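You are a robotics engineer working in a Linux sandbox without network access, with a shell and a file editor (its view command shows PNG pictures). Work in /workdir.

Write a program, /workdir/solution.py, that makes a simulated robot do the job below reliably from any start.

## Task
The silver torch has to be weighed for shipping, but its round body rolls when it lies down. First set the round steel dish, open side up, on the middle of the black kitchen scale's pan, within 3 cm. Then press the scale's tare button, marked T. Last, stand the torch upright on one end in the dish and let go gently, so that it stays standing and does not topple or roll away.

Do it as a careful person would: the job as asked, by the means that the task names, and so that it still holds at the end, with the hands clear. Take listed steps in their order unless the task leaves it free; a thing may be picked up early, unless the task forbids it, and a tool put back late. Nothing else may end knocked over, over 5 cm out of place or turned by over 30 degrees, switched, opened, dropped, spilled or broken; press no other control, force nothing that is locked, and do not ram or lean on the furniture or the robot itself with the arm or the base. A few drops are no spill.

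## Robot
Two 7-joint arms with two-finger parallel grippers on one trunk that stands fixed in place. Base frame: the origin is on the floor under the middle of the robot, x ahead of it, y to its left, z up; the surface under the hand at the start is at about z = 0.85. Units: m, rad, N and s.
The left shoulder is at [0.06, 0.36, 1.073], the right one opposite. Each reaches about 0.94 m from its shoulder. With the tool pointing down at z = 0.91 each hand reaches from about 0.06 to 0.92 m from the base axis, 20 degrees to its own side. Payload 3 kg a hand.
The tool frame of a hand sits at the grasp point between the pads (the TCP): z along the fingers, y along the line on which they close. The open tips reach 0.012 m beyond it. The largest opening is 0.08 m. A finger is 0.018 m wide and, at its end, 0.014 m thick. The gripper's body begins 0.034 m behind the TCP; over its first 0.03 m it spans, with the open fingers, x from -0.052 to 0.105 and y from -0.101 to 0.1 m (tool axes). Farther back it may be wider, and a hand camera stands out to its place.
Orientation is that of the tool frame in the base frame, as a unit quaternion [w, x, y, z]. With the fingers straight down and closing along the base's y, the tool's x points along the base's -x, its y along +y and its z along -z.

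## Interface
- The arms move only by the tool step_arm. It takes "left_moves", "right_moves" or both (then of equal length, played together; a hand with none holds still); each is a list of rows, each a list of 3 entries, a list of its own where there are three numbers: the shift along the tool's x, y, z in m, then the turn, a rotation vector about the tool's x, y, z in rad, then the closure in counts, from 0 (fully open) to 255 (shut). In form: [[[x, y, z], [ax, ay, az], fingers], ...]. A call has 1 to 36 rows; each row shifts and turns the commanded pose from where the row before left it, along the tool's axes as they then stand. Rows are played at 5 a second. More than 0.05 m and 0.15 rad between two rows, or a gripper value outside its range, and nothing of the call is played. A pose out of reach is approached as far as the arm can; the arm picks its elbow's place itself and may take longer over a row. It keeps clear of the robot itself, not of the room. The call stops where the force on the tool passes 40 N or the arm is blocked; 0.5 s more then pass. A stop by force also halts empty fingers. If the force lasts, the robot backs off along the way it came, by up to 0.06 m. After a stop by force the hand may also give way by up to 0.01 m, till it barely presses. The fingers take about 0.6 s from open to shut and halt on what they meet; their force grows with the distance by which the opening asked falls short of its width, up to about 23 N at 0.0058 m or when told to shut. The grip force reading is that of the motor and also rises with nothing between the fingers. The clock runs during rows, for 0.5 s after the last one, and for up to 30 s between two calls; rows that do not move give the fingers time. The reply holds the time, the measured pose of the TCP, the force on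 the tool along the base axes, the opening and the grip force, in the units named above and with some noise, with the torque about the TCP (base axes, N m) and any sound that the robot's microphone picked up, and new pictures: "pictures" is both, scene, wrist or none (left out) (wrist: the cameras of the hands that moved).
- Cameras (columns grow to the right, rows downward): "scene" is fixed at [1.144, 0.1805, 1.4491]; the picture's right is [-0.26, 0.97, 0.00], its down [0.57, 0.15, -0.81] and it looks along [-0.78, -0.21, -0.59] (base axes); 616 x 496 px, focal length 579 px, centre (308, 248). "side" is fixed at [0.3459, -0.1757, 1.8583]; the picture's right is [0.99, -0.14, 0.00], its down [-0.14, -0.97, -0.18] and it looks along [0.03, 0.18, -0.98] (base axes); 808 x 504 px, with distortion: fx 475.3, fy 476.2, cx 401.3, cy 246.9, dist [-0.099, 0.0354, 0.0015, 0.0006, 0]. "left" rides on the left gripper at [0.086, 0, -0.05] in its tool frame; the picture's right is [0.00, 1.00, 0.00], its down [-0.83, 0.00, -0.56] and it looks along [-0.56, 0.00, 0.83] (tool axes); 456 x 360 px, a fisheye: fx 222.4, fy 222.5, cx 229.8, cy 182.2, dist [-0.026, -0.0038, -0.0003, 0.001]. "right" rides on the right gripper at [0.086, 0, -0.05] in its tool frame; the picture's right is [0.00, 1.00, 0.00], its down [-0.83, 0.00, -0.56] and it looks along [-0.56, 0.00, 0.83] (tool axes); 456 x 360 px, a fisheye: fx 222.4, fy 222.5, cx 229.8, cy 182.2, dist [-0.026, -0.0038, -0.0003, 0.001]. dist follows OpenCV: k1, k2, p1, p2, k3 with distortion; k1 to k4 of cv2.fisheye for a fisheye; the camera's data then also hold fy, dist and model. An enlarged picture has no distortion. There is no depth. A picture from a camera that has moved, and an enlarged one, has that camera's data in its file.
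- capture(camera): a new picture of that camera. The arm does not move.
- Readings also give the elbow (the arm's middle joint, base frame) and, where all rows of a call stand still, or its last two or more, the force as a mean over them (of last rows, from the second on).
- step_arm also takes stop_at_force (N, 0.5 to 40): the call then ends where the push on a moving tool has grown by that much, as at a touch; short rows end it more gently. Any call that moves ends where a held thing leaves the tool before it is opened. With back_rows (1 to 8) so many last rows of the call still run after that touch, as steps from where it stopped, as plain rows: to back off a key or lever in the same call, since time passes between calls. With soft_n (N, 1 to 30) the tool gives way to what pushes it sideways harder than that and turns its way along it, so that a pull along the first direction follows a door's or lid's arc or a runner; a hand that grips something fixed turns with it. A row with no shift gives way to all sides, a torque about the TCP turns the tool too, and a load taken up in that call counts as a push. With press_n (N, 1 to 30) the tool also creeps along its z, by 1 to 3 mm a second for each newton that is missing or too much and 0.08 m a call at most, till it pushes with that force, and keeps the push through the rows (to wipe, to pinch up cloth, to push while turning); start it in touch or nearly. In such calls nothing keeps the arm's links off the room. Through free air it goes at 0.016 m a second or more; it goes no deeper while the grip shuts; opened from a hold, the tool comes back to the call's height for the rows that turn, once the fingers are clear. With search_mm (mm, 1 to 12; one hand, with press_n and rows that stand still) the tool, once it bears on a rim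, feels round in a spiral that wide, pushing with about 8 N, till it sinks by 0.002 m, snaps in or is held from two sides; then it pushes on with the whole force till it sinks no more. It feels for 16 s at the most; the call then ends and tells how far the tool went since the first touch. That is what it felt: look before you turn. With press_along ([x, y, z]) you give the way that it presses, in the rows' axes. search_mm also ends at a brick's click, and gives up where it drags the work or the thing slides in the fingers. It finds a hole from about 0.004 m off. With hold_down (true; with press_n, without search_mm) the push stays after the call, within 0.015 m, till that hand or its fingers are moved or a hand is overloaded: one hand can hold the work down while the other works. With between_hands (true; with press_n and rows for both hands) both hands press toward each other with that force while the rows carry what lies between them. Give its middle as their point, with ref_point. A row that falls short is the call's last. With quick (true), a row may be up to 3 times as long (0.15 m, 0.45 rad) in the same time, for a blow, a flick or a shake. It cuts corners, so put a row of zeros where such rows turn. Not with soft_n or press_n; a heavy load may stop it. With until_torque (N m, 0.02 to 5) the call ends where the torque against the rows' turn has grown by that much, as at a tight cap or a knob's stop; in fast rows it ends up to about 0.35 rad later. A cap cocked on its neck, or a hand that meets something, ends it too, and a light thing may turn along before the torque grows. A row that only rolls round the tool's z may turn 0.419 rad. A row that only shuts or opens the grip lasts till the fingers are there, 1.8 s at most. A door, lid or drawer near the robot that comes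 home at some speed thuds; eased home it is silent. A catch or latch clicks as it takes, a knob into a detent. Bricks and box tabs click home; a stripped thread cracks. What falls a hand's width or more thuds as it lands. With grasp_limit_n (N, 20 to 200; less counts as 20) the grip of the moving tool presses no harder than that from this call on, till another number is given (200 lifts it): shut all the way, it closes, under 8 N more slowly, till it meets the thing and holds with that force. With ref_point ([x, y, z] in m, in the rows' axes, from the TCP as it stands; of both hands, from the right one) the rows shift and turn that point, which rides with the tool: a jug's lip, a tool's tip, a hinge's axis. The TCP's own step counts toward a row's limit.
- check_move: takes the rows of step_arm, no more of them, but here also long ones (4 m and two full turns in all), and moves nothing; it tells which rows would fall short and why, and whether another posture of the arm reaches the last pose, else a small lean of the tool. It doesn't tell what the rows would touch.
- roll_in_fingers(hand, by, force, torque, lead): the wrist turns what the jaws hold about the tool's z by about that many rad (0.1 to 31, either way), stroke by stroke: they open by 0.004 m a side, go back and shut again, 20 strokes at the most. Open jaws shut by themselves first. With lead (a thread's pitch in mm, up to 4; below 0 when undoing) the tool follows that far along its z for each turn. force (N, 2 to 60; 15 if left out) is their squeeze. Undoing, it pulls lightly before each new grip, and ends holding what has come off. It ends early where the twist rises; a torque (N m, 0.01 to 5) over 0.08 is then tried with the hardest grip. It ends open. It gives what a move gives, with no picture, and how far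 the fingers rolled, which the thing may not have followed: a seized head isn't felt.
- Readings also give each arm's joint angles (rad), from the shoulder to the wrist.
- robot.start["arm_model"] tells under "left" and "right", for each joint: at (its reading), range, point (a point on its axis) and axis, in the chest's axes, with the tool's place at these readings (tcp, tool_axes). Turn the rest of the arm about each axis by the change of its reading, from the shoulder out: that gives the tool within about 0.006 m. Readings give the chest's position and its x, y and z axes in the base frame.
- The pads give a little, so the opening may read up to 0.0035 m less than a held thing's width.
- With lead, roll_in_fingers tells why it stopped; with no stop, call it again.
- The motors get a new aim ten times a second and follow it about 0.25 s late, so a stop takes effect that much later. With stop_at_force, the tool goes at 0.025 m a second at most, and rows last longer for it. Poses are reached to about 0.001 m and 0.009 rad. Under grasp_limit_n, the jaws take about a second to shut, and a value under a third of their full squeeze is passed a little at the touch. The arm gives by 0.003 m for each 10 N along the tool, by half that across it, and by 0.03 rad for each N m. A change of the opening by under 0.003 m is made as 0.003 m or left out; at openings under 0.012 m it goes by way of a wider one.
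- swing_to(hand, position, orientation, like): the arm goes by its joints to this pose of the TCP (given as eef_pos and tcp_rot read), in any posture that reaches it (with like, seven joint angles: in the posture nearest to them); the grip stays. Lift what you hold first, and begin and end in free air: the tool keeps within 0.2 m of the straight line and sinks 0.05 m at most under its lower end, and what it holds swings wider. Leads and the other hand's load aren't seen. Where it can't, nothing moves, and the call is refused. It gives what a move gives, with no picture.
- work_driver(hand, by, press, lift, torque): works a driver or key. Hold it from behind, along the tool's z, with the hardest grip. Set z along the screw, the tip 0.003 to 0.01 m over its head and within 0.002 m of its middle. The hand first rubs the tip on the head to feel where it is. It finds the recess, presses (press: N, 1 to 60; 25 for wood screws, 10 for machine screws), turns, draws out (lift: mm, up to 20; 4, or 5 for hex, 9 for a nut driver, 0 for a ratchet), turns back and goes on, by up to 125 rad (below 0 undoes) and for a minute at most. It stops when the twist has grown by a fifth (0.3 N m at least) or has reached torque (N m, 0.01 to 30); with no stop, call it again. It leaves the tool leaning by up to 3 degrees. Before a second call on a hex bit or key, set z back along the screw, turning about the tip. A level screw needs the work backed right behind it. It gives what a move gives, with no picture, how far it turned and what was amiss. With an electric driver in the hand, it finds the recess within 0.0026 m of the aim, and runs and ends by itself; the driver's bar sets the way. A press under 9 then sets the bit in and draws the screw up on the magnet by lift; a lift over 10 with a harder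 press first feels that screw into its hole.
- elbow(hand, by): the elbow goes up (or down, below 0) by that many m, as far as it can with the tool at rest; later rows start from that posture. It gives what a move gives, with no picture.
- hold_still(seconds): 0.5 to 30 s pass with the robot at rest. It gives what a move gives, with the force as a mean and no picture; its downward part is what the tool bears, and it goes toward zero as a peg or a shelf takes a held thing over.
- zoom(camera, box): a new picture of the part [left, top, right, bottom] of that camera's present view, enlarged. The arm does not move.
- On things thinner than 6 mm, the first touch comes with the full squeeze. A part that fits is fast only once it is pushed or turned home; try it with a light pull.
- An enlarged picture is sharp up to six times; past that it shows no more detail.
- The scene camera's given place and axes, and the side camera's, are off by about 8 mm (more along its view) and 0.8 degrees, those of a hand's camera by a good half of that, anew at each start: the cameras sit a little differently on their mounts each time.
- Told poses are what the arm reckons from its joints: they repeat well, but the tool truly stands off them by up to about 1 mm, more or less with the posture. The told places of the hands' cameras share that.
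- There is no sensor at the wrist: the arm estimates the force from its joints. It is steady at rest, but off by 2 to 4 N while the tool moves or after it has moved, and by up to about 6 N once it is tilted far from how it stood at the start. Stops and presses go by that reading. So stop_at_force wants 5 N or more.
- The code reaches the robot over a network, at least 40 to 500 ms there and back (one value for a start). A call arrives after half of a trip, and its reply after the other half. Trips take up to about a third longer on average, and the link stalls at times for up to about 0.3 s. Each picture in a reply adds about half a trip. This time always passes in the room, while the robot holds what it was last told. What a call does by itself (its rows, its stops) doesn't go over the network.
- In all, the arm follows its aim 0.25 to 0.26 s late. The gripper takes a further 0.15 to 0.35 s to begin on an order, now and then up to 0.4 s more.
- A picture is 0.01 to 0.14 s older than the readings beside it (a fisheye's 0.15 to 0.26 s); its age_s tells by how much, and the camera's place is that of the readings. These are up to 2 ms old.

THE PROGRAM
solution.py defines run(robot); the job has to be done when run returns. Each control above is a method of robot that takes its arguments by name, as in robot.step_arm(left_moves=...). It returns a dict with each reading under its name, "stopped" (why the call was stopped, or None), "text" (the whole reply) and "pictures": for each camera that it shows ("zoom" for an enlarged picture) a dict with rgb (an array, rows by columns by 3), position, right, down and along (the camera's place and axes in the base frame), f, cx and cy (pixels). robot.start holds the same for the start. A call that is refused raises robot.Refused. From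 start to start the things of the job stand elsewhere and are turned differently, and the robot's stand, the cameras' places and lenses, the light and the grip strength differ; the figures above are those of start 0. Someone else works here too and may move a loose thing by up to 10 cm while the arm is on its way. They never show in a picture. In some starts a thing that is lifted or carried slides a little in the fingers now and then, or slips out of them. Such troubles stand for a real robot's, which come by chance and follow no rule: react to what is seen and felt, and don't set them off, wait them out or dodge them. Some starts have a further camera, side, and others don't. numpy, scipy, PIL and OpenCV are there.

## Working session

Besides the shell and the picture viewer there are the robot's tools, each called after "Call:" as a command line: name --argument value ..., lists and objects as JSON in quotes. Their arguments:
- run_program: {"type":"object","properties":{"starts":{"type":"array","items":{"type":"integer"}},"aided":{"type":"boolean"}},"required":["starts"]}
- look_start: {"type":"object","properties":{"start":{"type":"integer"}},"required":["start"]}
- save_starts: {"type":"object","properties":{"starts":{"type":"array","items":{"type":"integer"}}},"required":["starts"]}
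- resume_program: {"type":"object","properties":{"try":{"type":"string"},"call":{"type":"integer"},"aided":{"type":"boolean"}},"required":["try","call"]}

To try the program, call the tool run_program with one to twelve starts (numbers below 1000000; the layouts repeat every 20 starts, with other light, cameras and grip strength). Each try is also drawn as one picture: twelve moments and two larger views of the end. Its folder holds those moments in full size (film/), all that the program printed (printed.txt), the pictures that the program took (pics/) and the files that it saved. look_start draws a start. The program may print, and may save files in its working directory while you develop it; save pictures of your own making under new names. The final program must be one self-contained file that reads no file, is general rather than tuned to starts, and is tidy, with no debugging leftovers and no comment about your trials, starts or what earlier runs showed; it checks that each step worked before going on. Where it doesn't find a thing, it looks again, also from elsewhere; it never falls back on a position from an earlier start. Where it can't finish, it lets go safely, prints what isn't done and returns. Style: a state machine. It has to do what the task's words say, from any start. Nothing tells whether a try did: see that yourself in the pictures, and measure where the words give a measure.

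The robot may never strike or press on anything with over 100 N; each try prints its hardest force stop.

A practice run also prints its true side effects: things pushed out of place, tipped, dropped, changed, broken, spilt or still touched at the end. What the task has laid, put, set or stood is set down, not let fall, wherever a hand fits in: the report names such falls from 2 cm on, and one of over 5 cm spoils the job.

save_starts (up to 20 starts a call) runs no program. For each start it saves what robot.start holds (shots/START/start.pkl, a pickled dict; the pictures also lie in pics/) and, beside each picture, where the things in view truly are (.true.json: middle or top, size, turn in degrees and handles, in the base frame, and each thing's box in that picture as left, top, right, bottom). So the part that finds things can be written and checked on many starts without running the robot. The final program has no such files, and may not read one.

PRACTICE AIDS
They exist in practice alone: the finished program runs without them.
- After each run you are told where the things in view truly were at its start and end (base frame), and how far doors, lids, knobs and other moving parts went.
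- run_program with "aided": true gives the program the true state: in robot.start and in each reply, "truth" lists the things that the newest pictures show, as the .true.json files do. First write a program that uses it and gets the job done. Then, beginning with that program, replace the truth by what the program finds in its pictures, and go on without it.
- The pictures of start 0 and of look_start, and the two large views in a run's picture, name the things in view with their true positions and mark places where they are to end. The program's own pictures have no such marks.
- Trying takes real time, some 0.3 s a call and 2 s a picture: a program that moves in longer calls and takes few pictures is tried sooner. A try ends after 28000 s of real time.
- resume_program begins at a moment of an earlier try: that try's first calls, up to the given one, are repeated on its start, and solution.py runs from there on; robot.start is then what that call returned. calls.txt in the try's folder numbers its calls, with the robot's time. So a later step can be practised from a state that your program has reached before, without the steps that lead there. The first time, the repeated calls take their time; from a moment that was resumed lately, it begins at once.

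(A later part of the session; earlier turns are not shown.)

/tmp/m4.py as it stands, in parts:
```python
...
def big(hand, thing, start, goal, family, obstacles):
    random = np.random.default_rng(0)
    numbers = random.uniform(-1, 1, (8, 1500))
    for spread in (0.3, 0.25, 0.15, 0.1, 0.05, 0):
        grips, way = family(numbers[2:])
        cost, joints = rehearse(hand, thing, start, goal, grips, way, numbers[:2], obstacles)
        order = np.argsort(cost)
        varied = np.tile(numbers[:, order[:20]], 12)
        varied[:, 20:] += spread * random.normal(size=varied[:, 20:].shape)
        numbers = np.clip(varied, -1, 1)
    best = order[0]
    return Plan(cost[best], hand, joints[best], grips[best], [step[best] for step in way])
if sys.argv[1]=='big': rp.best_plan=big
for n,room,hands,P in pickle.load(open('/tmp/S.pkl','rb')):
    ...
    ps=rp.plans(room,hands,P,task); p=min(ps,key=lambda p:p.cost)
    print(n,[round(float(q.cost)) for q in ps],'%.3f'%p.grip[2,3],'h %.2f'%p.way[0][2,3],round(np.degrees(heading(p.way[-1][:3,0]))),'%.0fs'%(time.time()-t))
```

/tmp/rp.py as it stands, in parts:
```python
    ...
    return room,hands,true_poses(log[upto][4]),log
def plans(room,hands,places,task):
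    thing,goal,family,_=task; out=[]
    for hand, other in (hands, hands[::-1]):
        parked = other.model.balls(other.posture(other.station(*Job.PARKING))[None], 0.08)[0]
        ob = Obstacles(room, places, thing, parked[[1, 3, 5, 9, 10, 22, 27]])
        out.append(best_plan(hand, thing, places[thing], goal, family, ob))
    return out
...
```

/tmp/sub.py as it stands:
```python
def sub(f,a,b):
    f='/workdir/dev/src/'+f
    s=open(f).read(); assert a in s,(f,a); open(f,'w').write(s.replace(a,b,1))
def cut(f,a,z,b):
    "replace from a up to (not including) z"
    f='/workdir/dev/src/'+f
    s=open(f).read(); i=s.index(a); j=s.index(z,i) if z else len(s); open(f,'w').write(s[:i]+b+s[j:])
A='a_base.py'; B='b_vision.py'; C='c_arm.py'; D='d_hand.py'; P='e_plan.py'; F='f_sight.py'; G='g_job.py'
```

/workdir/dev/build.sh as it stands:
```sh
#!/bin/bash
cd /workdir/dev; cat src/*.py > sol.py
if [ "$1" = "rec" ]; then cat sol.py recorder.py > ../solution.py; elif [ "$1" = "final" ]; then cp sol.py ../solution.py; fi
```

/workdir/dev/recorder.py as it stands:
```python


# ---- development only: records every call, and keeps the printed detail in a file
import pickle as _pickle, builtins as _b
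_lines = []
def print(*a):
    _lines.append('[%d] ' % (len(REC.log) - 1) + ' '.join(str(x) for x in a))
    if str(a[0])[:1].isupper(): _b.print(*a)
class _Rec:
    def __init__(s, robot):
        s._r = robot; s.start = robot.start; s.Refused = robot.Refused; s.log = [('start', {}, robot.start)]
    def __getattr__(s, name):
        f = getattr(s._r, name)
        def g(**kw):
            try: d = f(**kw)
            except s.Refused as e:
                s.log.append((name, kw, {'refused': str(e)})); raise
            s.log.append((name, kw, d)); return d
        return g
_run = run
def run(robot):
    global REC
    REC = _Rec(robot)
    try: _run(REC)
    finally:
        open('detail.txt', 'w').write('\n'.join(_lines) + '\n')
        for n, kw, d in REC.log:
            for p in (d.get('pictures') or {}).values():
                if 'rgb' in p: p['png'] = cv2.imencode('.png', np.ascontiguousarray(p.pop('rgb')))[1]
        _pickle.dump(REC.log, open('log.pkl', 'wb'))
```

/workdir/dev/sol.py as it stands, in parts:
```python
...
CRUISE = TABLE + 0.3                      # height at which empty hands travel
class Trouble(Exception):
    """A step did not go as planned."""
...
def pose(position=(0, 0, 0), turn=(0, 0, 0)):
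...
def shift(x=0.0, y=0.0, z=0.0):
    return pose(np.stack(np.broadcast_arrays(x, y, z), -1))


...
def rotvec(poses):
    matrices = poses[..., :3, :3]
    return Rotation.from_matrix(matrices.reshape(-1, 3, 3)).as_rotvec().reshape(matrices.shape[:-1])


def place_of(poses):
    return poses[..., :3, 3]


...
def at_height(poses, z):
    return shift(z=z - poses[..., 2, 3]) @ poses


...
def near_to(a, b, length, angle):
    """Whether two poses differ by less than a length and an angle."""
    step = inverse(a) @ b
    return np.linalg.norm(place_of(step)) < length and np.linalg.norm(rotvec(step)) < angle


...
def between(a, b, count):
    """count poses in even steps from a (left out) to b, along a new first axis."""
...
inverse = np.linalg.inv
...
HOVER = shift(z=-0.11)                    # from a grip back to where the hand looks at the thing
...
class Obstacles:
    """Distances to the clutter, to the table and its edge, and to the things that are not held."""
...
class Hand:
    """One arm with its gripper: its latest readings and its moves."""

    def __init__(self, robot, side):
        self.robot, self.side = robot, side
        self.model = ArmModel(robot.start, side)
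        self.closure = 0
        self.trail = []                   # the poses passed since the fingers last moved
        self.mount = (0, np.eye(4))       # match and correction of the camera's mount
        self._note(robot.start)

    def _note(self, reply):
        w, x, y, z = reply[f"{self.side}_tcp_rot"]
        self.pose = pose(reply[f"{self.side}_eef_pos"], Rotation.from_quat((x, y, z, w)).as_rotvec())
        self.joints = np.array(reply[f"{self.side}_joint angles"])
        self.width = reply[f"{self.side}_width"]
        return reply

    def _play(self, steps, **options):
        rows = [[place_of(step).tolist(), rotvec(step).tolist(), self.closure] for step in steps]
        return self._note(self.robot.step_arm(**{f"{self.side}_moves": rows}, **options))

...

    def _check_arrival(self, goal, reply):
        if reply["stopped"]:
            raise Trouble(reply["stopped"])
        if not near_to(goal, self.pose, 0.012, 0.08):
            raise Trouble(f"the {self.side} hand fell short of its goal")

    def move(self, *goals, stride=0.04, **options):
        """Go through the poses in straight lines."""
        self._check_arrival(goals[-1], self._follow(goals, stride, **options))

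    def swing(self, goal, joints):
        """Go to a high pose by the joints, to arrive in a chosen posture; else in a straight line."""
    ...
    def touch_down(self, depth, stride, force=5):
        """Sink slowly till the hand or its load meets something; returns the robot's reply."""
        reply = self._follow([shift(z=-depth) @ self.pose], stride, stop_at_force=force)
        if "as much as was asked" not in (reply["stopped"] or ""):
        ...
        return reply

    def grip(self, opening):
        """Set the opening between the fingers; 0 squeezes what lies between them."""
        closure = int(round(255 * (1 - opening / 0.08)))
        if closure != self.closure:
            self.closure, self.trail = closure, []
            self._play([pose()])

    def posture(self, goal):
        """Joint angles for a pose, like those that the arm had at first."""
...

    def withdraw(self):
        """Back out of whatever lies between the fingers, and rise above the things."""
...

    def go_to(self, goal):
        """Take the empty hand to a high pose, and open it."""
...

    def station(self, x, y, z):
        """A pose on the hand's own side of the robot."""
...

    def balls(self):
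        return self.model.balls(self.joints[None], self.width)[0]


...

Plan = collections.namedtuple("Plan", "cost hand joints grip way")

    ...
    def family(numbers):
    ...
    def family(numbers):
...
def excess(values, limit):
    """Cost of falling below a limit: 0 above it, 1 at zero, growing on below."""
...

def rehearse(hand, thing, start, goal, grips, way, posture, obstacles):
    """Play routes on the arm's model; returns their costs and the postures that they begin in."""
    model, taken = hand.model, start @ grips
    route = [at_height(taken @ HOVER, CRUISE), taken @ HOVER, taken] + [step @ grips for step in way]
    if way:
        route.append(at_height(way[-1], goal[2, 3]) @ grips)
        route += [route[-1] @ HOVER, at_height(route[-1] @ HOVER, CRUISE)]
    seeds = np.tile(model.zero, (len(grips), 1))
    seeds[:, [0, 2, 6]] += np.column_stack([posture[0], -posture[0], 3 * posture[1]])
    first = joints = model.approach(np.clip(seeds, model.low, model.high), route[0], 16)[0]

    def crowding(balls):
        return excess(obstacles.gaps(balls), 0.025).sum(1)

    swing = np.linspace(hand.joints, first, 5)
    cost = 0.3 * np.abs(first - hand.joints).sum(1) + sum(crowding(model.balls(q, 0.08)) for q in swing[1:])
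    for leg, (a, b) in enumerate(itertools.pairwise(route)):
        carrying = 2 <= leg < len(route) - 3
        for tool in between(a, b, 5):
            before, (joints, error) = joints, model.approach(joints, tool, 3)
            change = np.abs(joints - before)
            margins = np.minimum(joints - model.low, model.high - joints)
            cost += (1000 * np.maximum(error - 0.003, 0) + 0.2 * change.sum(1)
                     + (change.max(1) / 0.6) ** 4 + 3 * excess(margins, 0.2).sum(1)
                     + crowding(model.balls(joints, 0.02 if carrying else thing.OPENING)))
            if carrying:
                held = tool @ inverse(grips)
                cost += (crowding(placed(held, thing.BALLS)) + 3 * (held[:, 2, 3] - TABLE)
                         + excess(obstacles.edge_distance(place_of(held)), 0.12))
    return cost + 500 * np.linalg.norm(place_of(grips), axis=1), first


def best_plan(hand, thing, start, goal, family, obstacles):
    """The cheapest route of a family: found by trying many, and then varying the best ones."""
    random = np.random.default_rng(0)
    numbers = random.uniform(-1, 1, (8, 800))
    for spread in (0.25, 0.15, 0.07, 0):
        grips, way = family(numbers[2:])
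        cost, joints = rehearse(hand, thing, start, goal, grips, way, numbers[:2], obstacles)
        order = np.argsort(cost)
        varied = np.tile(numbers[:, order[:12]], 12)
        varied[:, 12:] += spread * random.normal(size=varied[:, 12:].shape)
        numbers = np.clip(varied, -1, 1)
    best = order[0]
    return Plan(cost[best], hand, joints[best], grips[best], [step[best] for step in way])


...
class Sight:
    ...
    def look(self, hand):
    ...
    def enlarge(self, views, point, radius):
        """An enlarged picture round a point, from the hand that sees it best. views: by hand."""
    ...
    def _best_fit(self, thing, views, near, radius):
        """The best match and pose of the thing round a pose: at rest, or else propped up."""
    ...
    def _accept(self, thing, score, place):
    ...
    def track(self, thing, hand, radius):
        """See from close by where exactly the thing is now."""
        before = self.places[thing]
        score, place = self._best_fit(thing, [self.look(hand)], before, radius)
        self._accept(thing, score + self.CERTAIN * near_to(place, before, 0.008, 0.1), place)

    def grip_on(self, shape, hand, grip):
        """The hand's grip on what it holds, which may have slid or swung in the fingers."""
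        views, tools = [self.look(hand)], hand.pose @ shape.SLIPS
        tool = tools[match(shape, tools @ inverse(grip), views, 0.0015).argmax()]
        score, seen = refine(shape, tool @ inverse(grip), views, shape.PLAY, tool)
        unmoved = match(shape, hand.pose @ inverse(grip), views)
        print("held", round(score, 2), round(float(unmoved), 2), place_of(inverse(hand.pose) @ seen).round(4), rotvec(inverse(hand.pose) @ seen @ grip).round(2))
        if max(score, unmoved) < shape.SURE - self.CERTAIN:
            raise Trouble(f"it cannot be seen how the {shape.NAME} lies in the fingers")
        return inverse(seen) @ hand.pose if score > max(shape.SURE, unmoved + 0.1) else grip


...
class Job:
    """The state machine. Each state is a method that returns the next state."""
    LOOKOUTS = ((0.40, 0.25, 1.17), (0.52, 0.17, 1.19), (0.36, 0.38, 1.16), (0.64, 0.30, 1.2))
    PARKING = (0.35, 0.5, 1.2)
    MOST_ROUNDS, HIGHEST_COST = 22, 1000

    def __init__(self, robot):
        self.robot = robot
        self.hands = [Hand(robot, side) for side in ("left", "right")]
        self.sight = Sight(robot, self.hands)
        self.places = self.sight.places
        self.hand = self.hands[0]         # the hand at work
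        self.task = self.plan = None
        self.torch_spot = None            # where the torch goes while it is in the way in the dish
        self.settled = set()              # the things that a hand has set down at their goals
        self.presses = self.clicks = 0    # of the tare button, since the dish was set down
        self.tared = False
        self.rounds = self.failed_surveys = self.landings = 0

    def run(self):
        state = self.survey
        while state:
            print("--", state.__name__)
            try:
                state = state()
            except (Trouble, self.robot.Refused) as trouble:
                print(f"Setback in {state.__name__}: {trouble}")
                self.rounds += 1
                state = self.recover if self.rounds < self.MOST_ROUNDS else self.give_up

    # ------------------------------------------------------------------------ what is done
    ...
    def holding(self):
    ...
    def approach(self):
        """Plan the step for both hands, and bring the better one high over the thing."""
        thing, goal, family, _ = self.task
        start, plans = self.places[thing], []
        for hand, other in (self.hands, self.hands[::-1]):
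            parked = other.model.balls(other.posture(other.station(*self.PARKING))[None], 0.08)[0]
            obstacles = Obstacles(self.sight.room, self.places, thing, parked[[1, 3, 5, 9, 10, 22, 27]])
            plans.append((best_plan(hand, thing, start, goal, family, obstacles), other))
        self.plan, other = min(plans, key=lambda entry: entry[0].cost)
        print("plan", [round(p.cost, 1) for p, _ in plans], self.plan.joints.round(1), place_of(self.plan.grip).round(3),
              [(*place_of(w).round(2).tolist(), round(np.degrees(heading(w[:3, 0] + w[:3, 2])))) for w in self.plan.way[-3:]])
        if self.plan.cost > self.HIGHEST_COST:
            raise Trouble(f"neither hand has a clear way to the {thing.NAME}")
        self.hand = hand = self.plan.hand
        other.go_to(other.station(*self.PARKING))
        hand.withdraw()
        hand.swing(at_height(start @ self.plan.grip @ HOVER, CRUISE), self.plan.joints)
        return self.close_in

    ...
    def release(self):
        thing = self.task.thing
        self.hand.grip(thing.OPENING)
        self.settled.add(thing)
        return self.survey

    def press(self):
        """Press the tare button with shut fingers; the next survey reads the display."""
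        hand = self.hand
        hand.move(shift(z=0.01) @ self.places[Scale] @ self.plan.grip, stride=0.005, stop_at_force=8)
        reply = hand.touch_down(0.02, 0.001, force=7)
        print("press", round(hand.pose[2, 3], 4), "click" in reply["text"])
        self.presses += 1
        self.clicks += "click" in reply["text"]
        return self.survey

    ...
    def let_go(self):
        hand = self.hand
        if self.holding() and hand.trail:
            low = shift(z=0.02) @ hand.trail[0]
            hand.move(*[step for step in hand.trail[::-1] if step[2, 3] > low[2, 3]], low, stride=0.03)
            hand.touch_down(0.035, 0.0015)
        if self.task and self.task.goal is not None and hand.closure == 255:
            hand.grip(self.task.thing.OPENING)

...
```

```bash
cd /workdir/dev; cat > /tmp/e1.py <<'EOF'
from sub import *
cut(D,'    def _play(self','    def _check_arrival','''    def _rows(self, path):
        """The controller's rows that lead along a path, as arguments for the robot."""
        steps = inverse(np.array(path[:-1])) @ path[1:]
        rows = [[place_of(step).tolist(), rotvec(step).tolist(), self.closure] for step in steps]
        return {f"{self.side}_moves": rows}

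    def _path(self, goals, stride, angle):
        path = [self.pose]
        for goal in goals:
            step = inverse(path[-1]) @ goal
            count = max(np.linalg.norm(place_of(step)) / stride, np.linalg.norm(rotvec(step)) / angle)
            path += list(between(path[-1], goal, int(count) + 1))
        return path

    def _follow(self, goals, stride, **options):
        path = self._path(goals, stride, 0.14)
        self.trail += path
        for first in range(0, len(path) - 1, self.MOST_ROWS):
            part = path[first:first + self.MOST_ROWS + 1]
            reply = self._note(self.robot.step_arm(**self._rows(part), **options))
            if reply["stopped"] or not near_to(part[-1], self.pose, *self.TOLERANCE):
                break
        return reply

    def can_reach(self, *goals):
        """Ask the controller whether the arm could go through the poses from where it is."""
        path = self._path(goals, 0.15, 0.6)[:self.MOST_ROWS + 1]
        return "fall short" not in self.robot.check_move(**self._rows(path))["text"]

''')
sub(D,'near_to(goal, self.pose, 0.012, 0.08)','near_to(goal, self.pose, *self.TOLERANCE)')
sub(D,'''its latest readings and its moves."""
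''','''its latest readings and its moves."""
    MOST_ROWS, TOLERANCE = 36, (0.012, 0.08)
''')
sub(D,'''            self._play([pose()])
''','''            self._note(self.robot.step_arm(**self._rows([self.pose, self.pose])))

    def put_back(self):
        """Carry the load back the way that it came, and lower it till it touches."""
        low = shift(z=0.02) @ self.trail[0]
        way = itertools.takewhile(lambda step: not near_to(step, self.pose, 0.03, 0.15), self.trail)
        self.move(*[step for step in way if step[2, 3] > low[2, 3]][::-1], low, stride=0.03)
        self.touch_down(0.035, 0.0015)
''')
sub(D,'''    def balls(self):''','''    def parked_balls(self):
        """The room that the other hand has to leave to this arm in its parking place."""
        balls = self.model.balls(self.posture(self.station(*self.PARKING))[None], 0.08)[0]
        base = [(*balls[0, :2], balls[0, 2] - depth, 0.125) for depth in (0, 0.08, 0.16)]
        return np.vstack([base, balls[[1, 3, 5, 9, 10, 22, 27]] + (0, 0, 0, 0.03)])

    def balls(self):''')
sub(D,'''    MOST_ROWS, TOLERANCE = 36, (0.012, 0.08)
''','''    MOST_ROWS, TOLERANCE = 36, (0.012, 0.08)
    PARKING = (0.35, 0.5, 1.2)
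''')
sub(G,'''    PARKING = (0.35, 0.5, 1.2)
''','')
sub(G,'= 22, 1000','= 36, 1000')
cut(G,'''        if self.holding() and hand.trail:''','''        if self.task and self.task.goal''','''        if self.holding() and hand.trail:
            hand.put_back()
''')
cut(G,'''            parked = other.model''','''        self.plan, other = min''','''            obstacles = Obstacles(self.sight.room, self.places, thing, other.parked_balls())
            plan = best_plan(hand, thing, start, goal, family, obstacles, self.setbacks)
            plans.append((plan, other))
''')
cut(G,'''        other.go_to(other.station(*self.PARKING))''','''        return self.close_in''','''        other.go_to(other.station(*Hand.PARKING))
        hand.withdraw()
        route = tool_route(start, goal, self.plan.grip, self.plan.way)
        hand.swing(route[0], self.plan.joints)
        if not hand.can_reach(*route[1:]):
            raise Trouble(f"the planned way with the {thing.NAME} is out of reach")
''')
sub(G,'''                self.rounds += 1
                state =''','''                self.rounds += 1
                self.setbacks += 1
                state =''')
sub(G,'''        self.rounds = self.failed_surveys''','''        self.setbacks = 0                 # in the present step
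        self.rounds = self.failed_surveys''')
sub(G,'''        self.settled.add(thing)
''','''        self.settled.add(thing)
        self.setbacks = 0
''')
sub(G,'''        self.presses += 1
''','''        self.presses, self.setbacks = self.presses + 1, 0
''')
cut(P,'def rehearse','    seeds = np.tile','''def tool_route(start, goal, grips, way):
    """The tool's poses: down to the thing, along its way to the goal, and away again."""
    taken = start @ grips
    route = [at_height(taken @ HOVER, CRUISE), taken @ HOVER, taken] + [step @ grips for step in way]
    if way:
        route.append(at_height(way[-1], goal[2, 3]) @ grips)
        route += [route[-1] @ HOVER, at_height(route[-1] @ HOVER, CRUISE)]
    return route


def rehearse(hand, thing, start, goal, grips, way, posture, obstacles):
    """Play routes on the arm's model; returns their costs and the postures that they begin in."""
    model, route = hand.model, tool_route(start, goal, grips, way)
''')
sub(P,'''                     + crowding(model.balls(joints, 0.02''','''                     + 2 * excess(joints[:, 3] - STRETCHED, 0.5)
                     + crowding(model.balls(joints, 0.02''')
sub(P,'''Plan = collections''','''STRETCHED = 0.47                          # the elbow's angle at the arm's longest reach
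Plan = collections''')
cut(P,'def best_plan','        order = np.argsort(cost)','''def best_plan(hand, thing, start, goal, family, obstacles, setbacks):
    """The cheapest route of a family: found by trying many, and then varying the best ones.

    With each setback the choice is swayed further by chance, so that a bad route is not repeated.
    """
    random = np.random.default_rng(setbacks)
    sway = min(setbacks, 4) * hand.model.sign * random.normal(size=8)
    numbers = random.uniform(-1, 1, (8, 800))
    for spread in (0.25, 0.15, 0.07, 0):
        grips, way = family(numbers[2:])
        cost, joints = rehearse(hand, thing, start, goal, grips, way, numbers[:2], obstacles)
        cost += sway @ numbers
''')
cut(F,'''        before = self.places[thing]
        score, place''','''    def grip_on''','''        before, view = self.places[thing], self.look(hand)
        score, place = self._best_fit(thing, [view], before, radius)
        if score < thing.SURE:
            enlarged = self.enlarge({hand: view}, place_of(before), 0.09)
            score, place = max((score, place), self._best_fit(thing, [enlarged], before, radius),
                               key=lambda fit: fit[0])
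        self._accept(thing, score + self.CERTAIN * near_to(place, before, 0.012, 0.1), place)

''')
EOF
PYTHONPATH=/tmp python /tmp/e1.py; ./build.sh rec
python - <<'EOF'
s=open('/tmp/rp.py').read()
s=s.replace('''        parked = other.model.balls(other.posture(other.station(*Job.PARKING))[None], 0.08)[0]
        ob = Obstacles(room, places, thing, parked[[1, 3, 5, 9, 10, 22, 27]])''','''        ob = Obstacles(room, places, thing, other.parked_balls())''').replace('family, ob))','family, ob, SET))').replace('def plans(','SET=0\ndef plans(')
open('/tmp/rp.py','w').write(s)
s=open('/tmp/m4.py').read()
s=s.replace("if sys.argv[1]=='big': rp.best_plan=big","rp.SET=int(sys.argv[1])").replace("'%.0fs'%(time.time()-t)","p.hand.side[0],place_of(p.way[-2])[:2].round(2)")
open('/tmp/m4.py','w').write(s)
EOF
python /tmp/m4.py 2 > /tmp/b.txt & python /tmp/m4.py 0 > /tmp/s.txt; wait; paste /tmp/s.txt /tmp/b.txt
```

```text
40 [131, 29] 0.013 h 0.93 -18 r [0.46 0.16]	40 [117, 23] 0.013 h 0.91 4 r [0.42 0.09]
42 [29, 27] 0.013 h 0.93 -29 r [0.51 0.23]	42 [25, 21] 0.013 h 0.91 -20 r [0.46 0.03]
43 [34, 32] 0.013 h 0.95 -29 r [ 0.43 -0.02]	43 [30, 29] 0.013 h 0.93 -32 r [ 0.47 -0.06]
46 [794, 34] 0.013 h 0.96 -24 r [0.48 0.21]	46 [815, 31] 0.013 h 0.91 -30 r [0.46 0.12]
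44 [26, 25] 0.013 h 0.92 -15 r [0.5  0.21]	44 [19, 20] 0.013 h 0.97 -60 l [0.58 0.28]
47 [28, 27] 0.013 h 0.94 -34 r [0.46 0.13]	47 [24, 21] 0.013 h 0.91 -16 r [ 0.38 -0.01]
48 [26, 25] 0.013 h 0.92 -27 r [0.48 0.21]	48 [23, 18] 0.013 h 0.91 -27 r [0.47 0.05]
49 [29, 25] 0.013 h 0.93 -32 r [0.47 0.22]	49 [24, 19] 0.013 h 0.91 -26 r [0.43 0.05]
50 [28, 26] 0.013 h 0.93 -21 r [0.43 0.14]	50 [22, 20] 0.013 h 0.91 -24 r [0.42 0.11]
51 [44, 30] 0.013 h 0.95 -15 r [0.42 0.08]	51 [37, 26] 0.013 h 0.91 -10 r [0.41 0.07]
52 [27, 32] 0.013 h 0.91 -68 l [0.45 0.15]	52 [20, 31] 0.013 h 0.98 -70 l [0.52 0.28]
53 [45, 44] 0.022 h 0.97 -41 r [0.43 0.09]	53 [43, 43] 0.021 h 0.97 6 l [0.41 0.03]
54 [29, 57] 0.013 h 0.91 5 l [0.54 0.03]	54 [26, 54] 0.013 h 0.98 -48 l [0.6  0.29]
55 [1621, 26] 0.013 h 0.93 -27 r [0.49 0.2 ]	55 [1541, 19] 0.013 h 0.91 -37 r [0.42 0.1 ]
56 [76, 29] 0.013 h 0.97 -12 r [0.37 0.14]	56 [66, 26] 0.013 h 0.91 2 r [0.37 0.17]
57 [26, 31] 0.013 h 0.92 27 l [ 0.4 -0.1]	57 [22, 26] 0.013 h 0.96 39 l [0.52 0.26]
58 [29, 24] 0.013 h 0.92 -30 r [0.44 0.13]	58 [25, 18] 0.013 h 0.91 -38 r [0.44 0.06]
59 [74, 43] 0.013 h 0.98 -36 r [0.43 0.02]	59 [70, 50] 0.013 h 0.98 4 r [0.46 0.09]
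61 [47, 43] 0.013 h 0.99 -20 r [0.41 0.11]	61 [36, 41] 0.013 h 0.99 -66 l [0.56 0.32]
65 [26, 26] 0.013 h 0.94 -23 r [0.48 0.26]	65 [20, 20] 0.013 h 0.94 -64 l [0.55 0.35]
```

```bash
cd /workdir; ls; ls dev dev/src; wc -l dev/src/*.py solution.py; cat dev/build.sh; ls runs | tail -20
```

```text
dev
pics
runs
shots
solution.py
start0
dev:
__pycache__
build.sh
cam.py
collect.py
kin.py
m1.png
m2.png
m3.png
mont.py
mounts.pkl
off.py
recorder.py
sol.py
src
stats.py
summ.py
xlib.py

dev/src:
a_base.py
b_vision.py
c_arm.py
d_hand.py
e_plan.py
f_sight.py
g_job.py
   270 dev/src/a_base.py
   272 dev/src/b_vision.py
    70 dev/src/c_arm.py
   122 dev/src/d_hand.py
   128 dev/src/e_plan.py
   138 dev/src/f_sight.py
   241 dev/src/g_job.py
  1271 solution.py
  2512 total
#!/bin/bash
cd /workdir/dev; cat src/*.py > sol.py
if [ "$1" = "rec" ]; then cat sol.py recorder.py > ../solution.py; elif [ "$1" = "final" ]; then cp sol.py ../solution.py; fi
009_start46
010_start44
010_start47
010_start48
010_start49
010_start50
010_start51
011_start52
011_start53
011_start54
011_start55
011_start56
011_start57
011_start58
011_start59
011_start61
011_start65
012_start53
012_start56
013_start56
```

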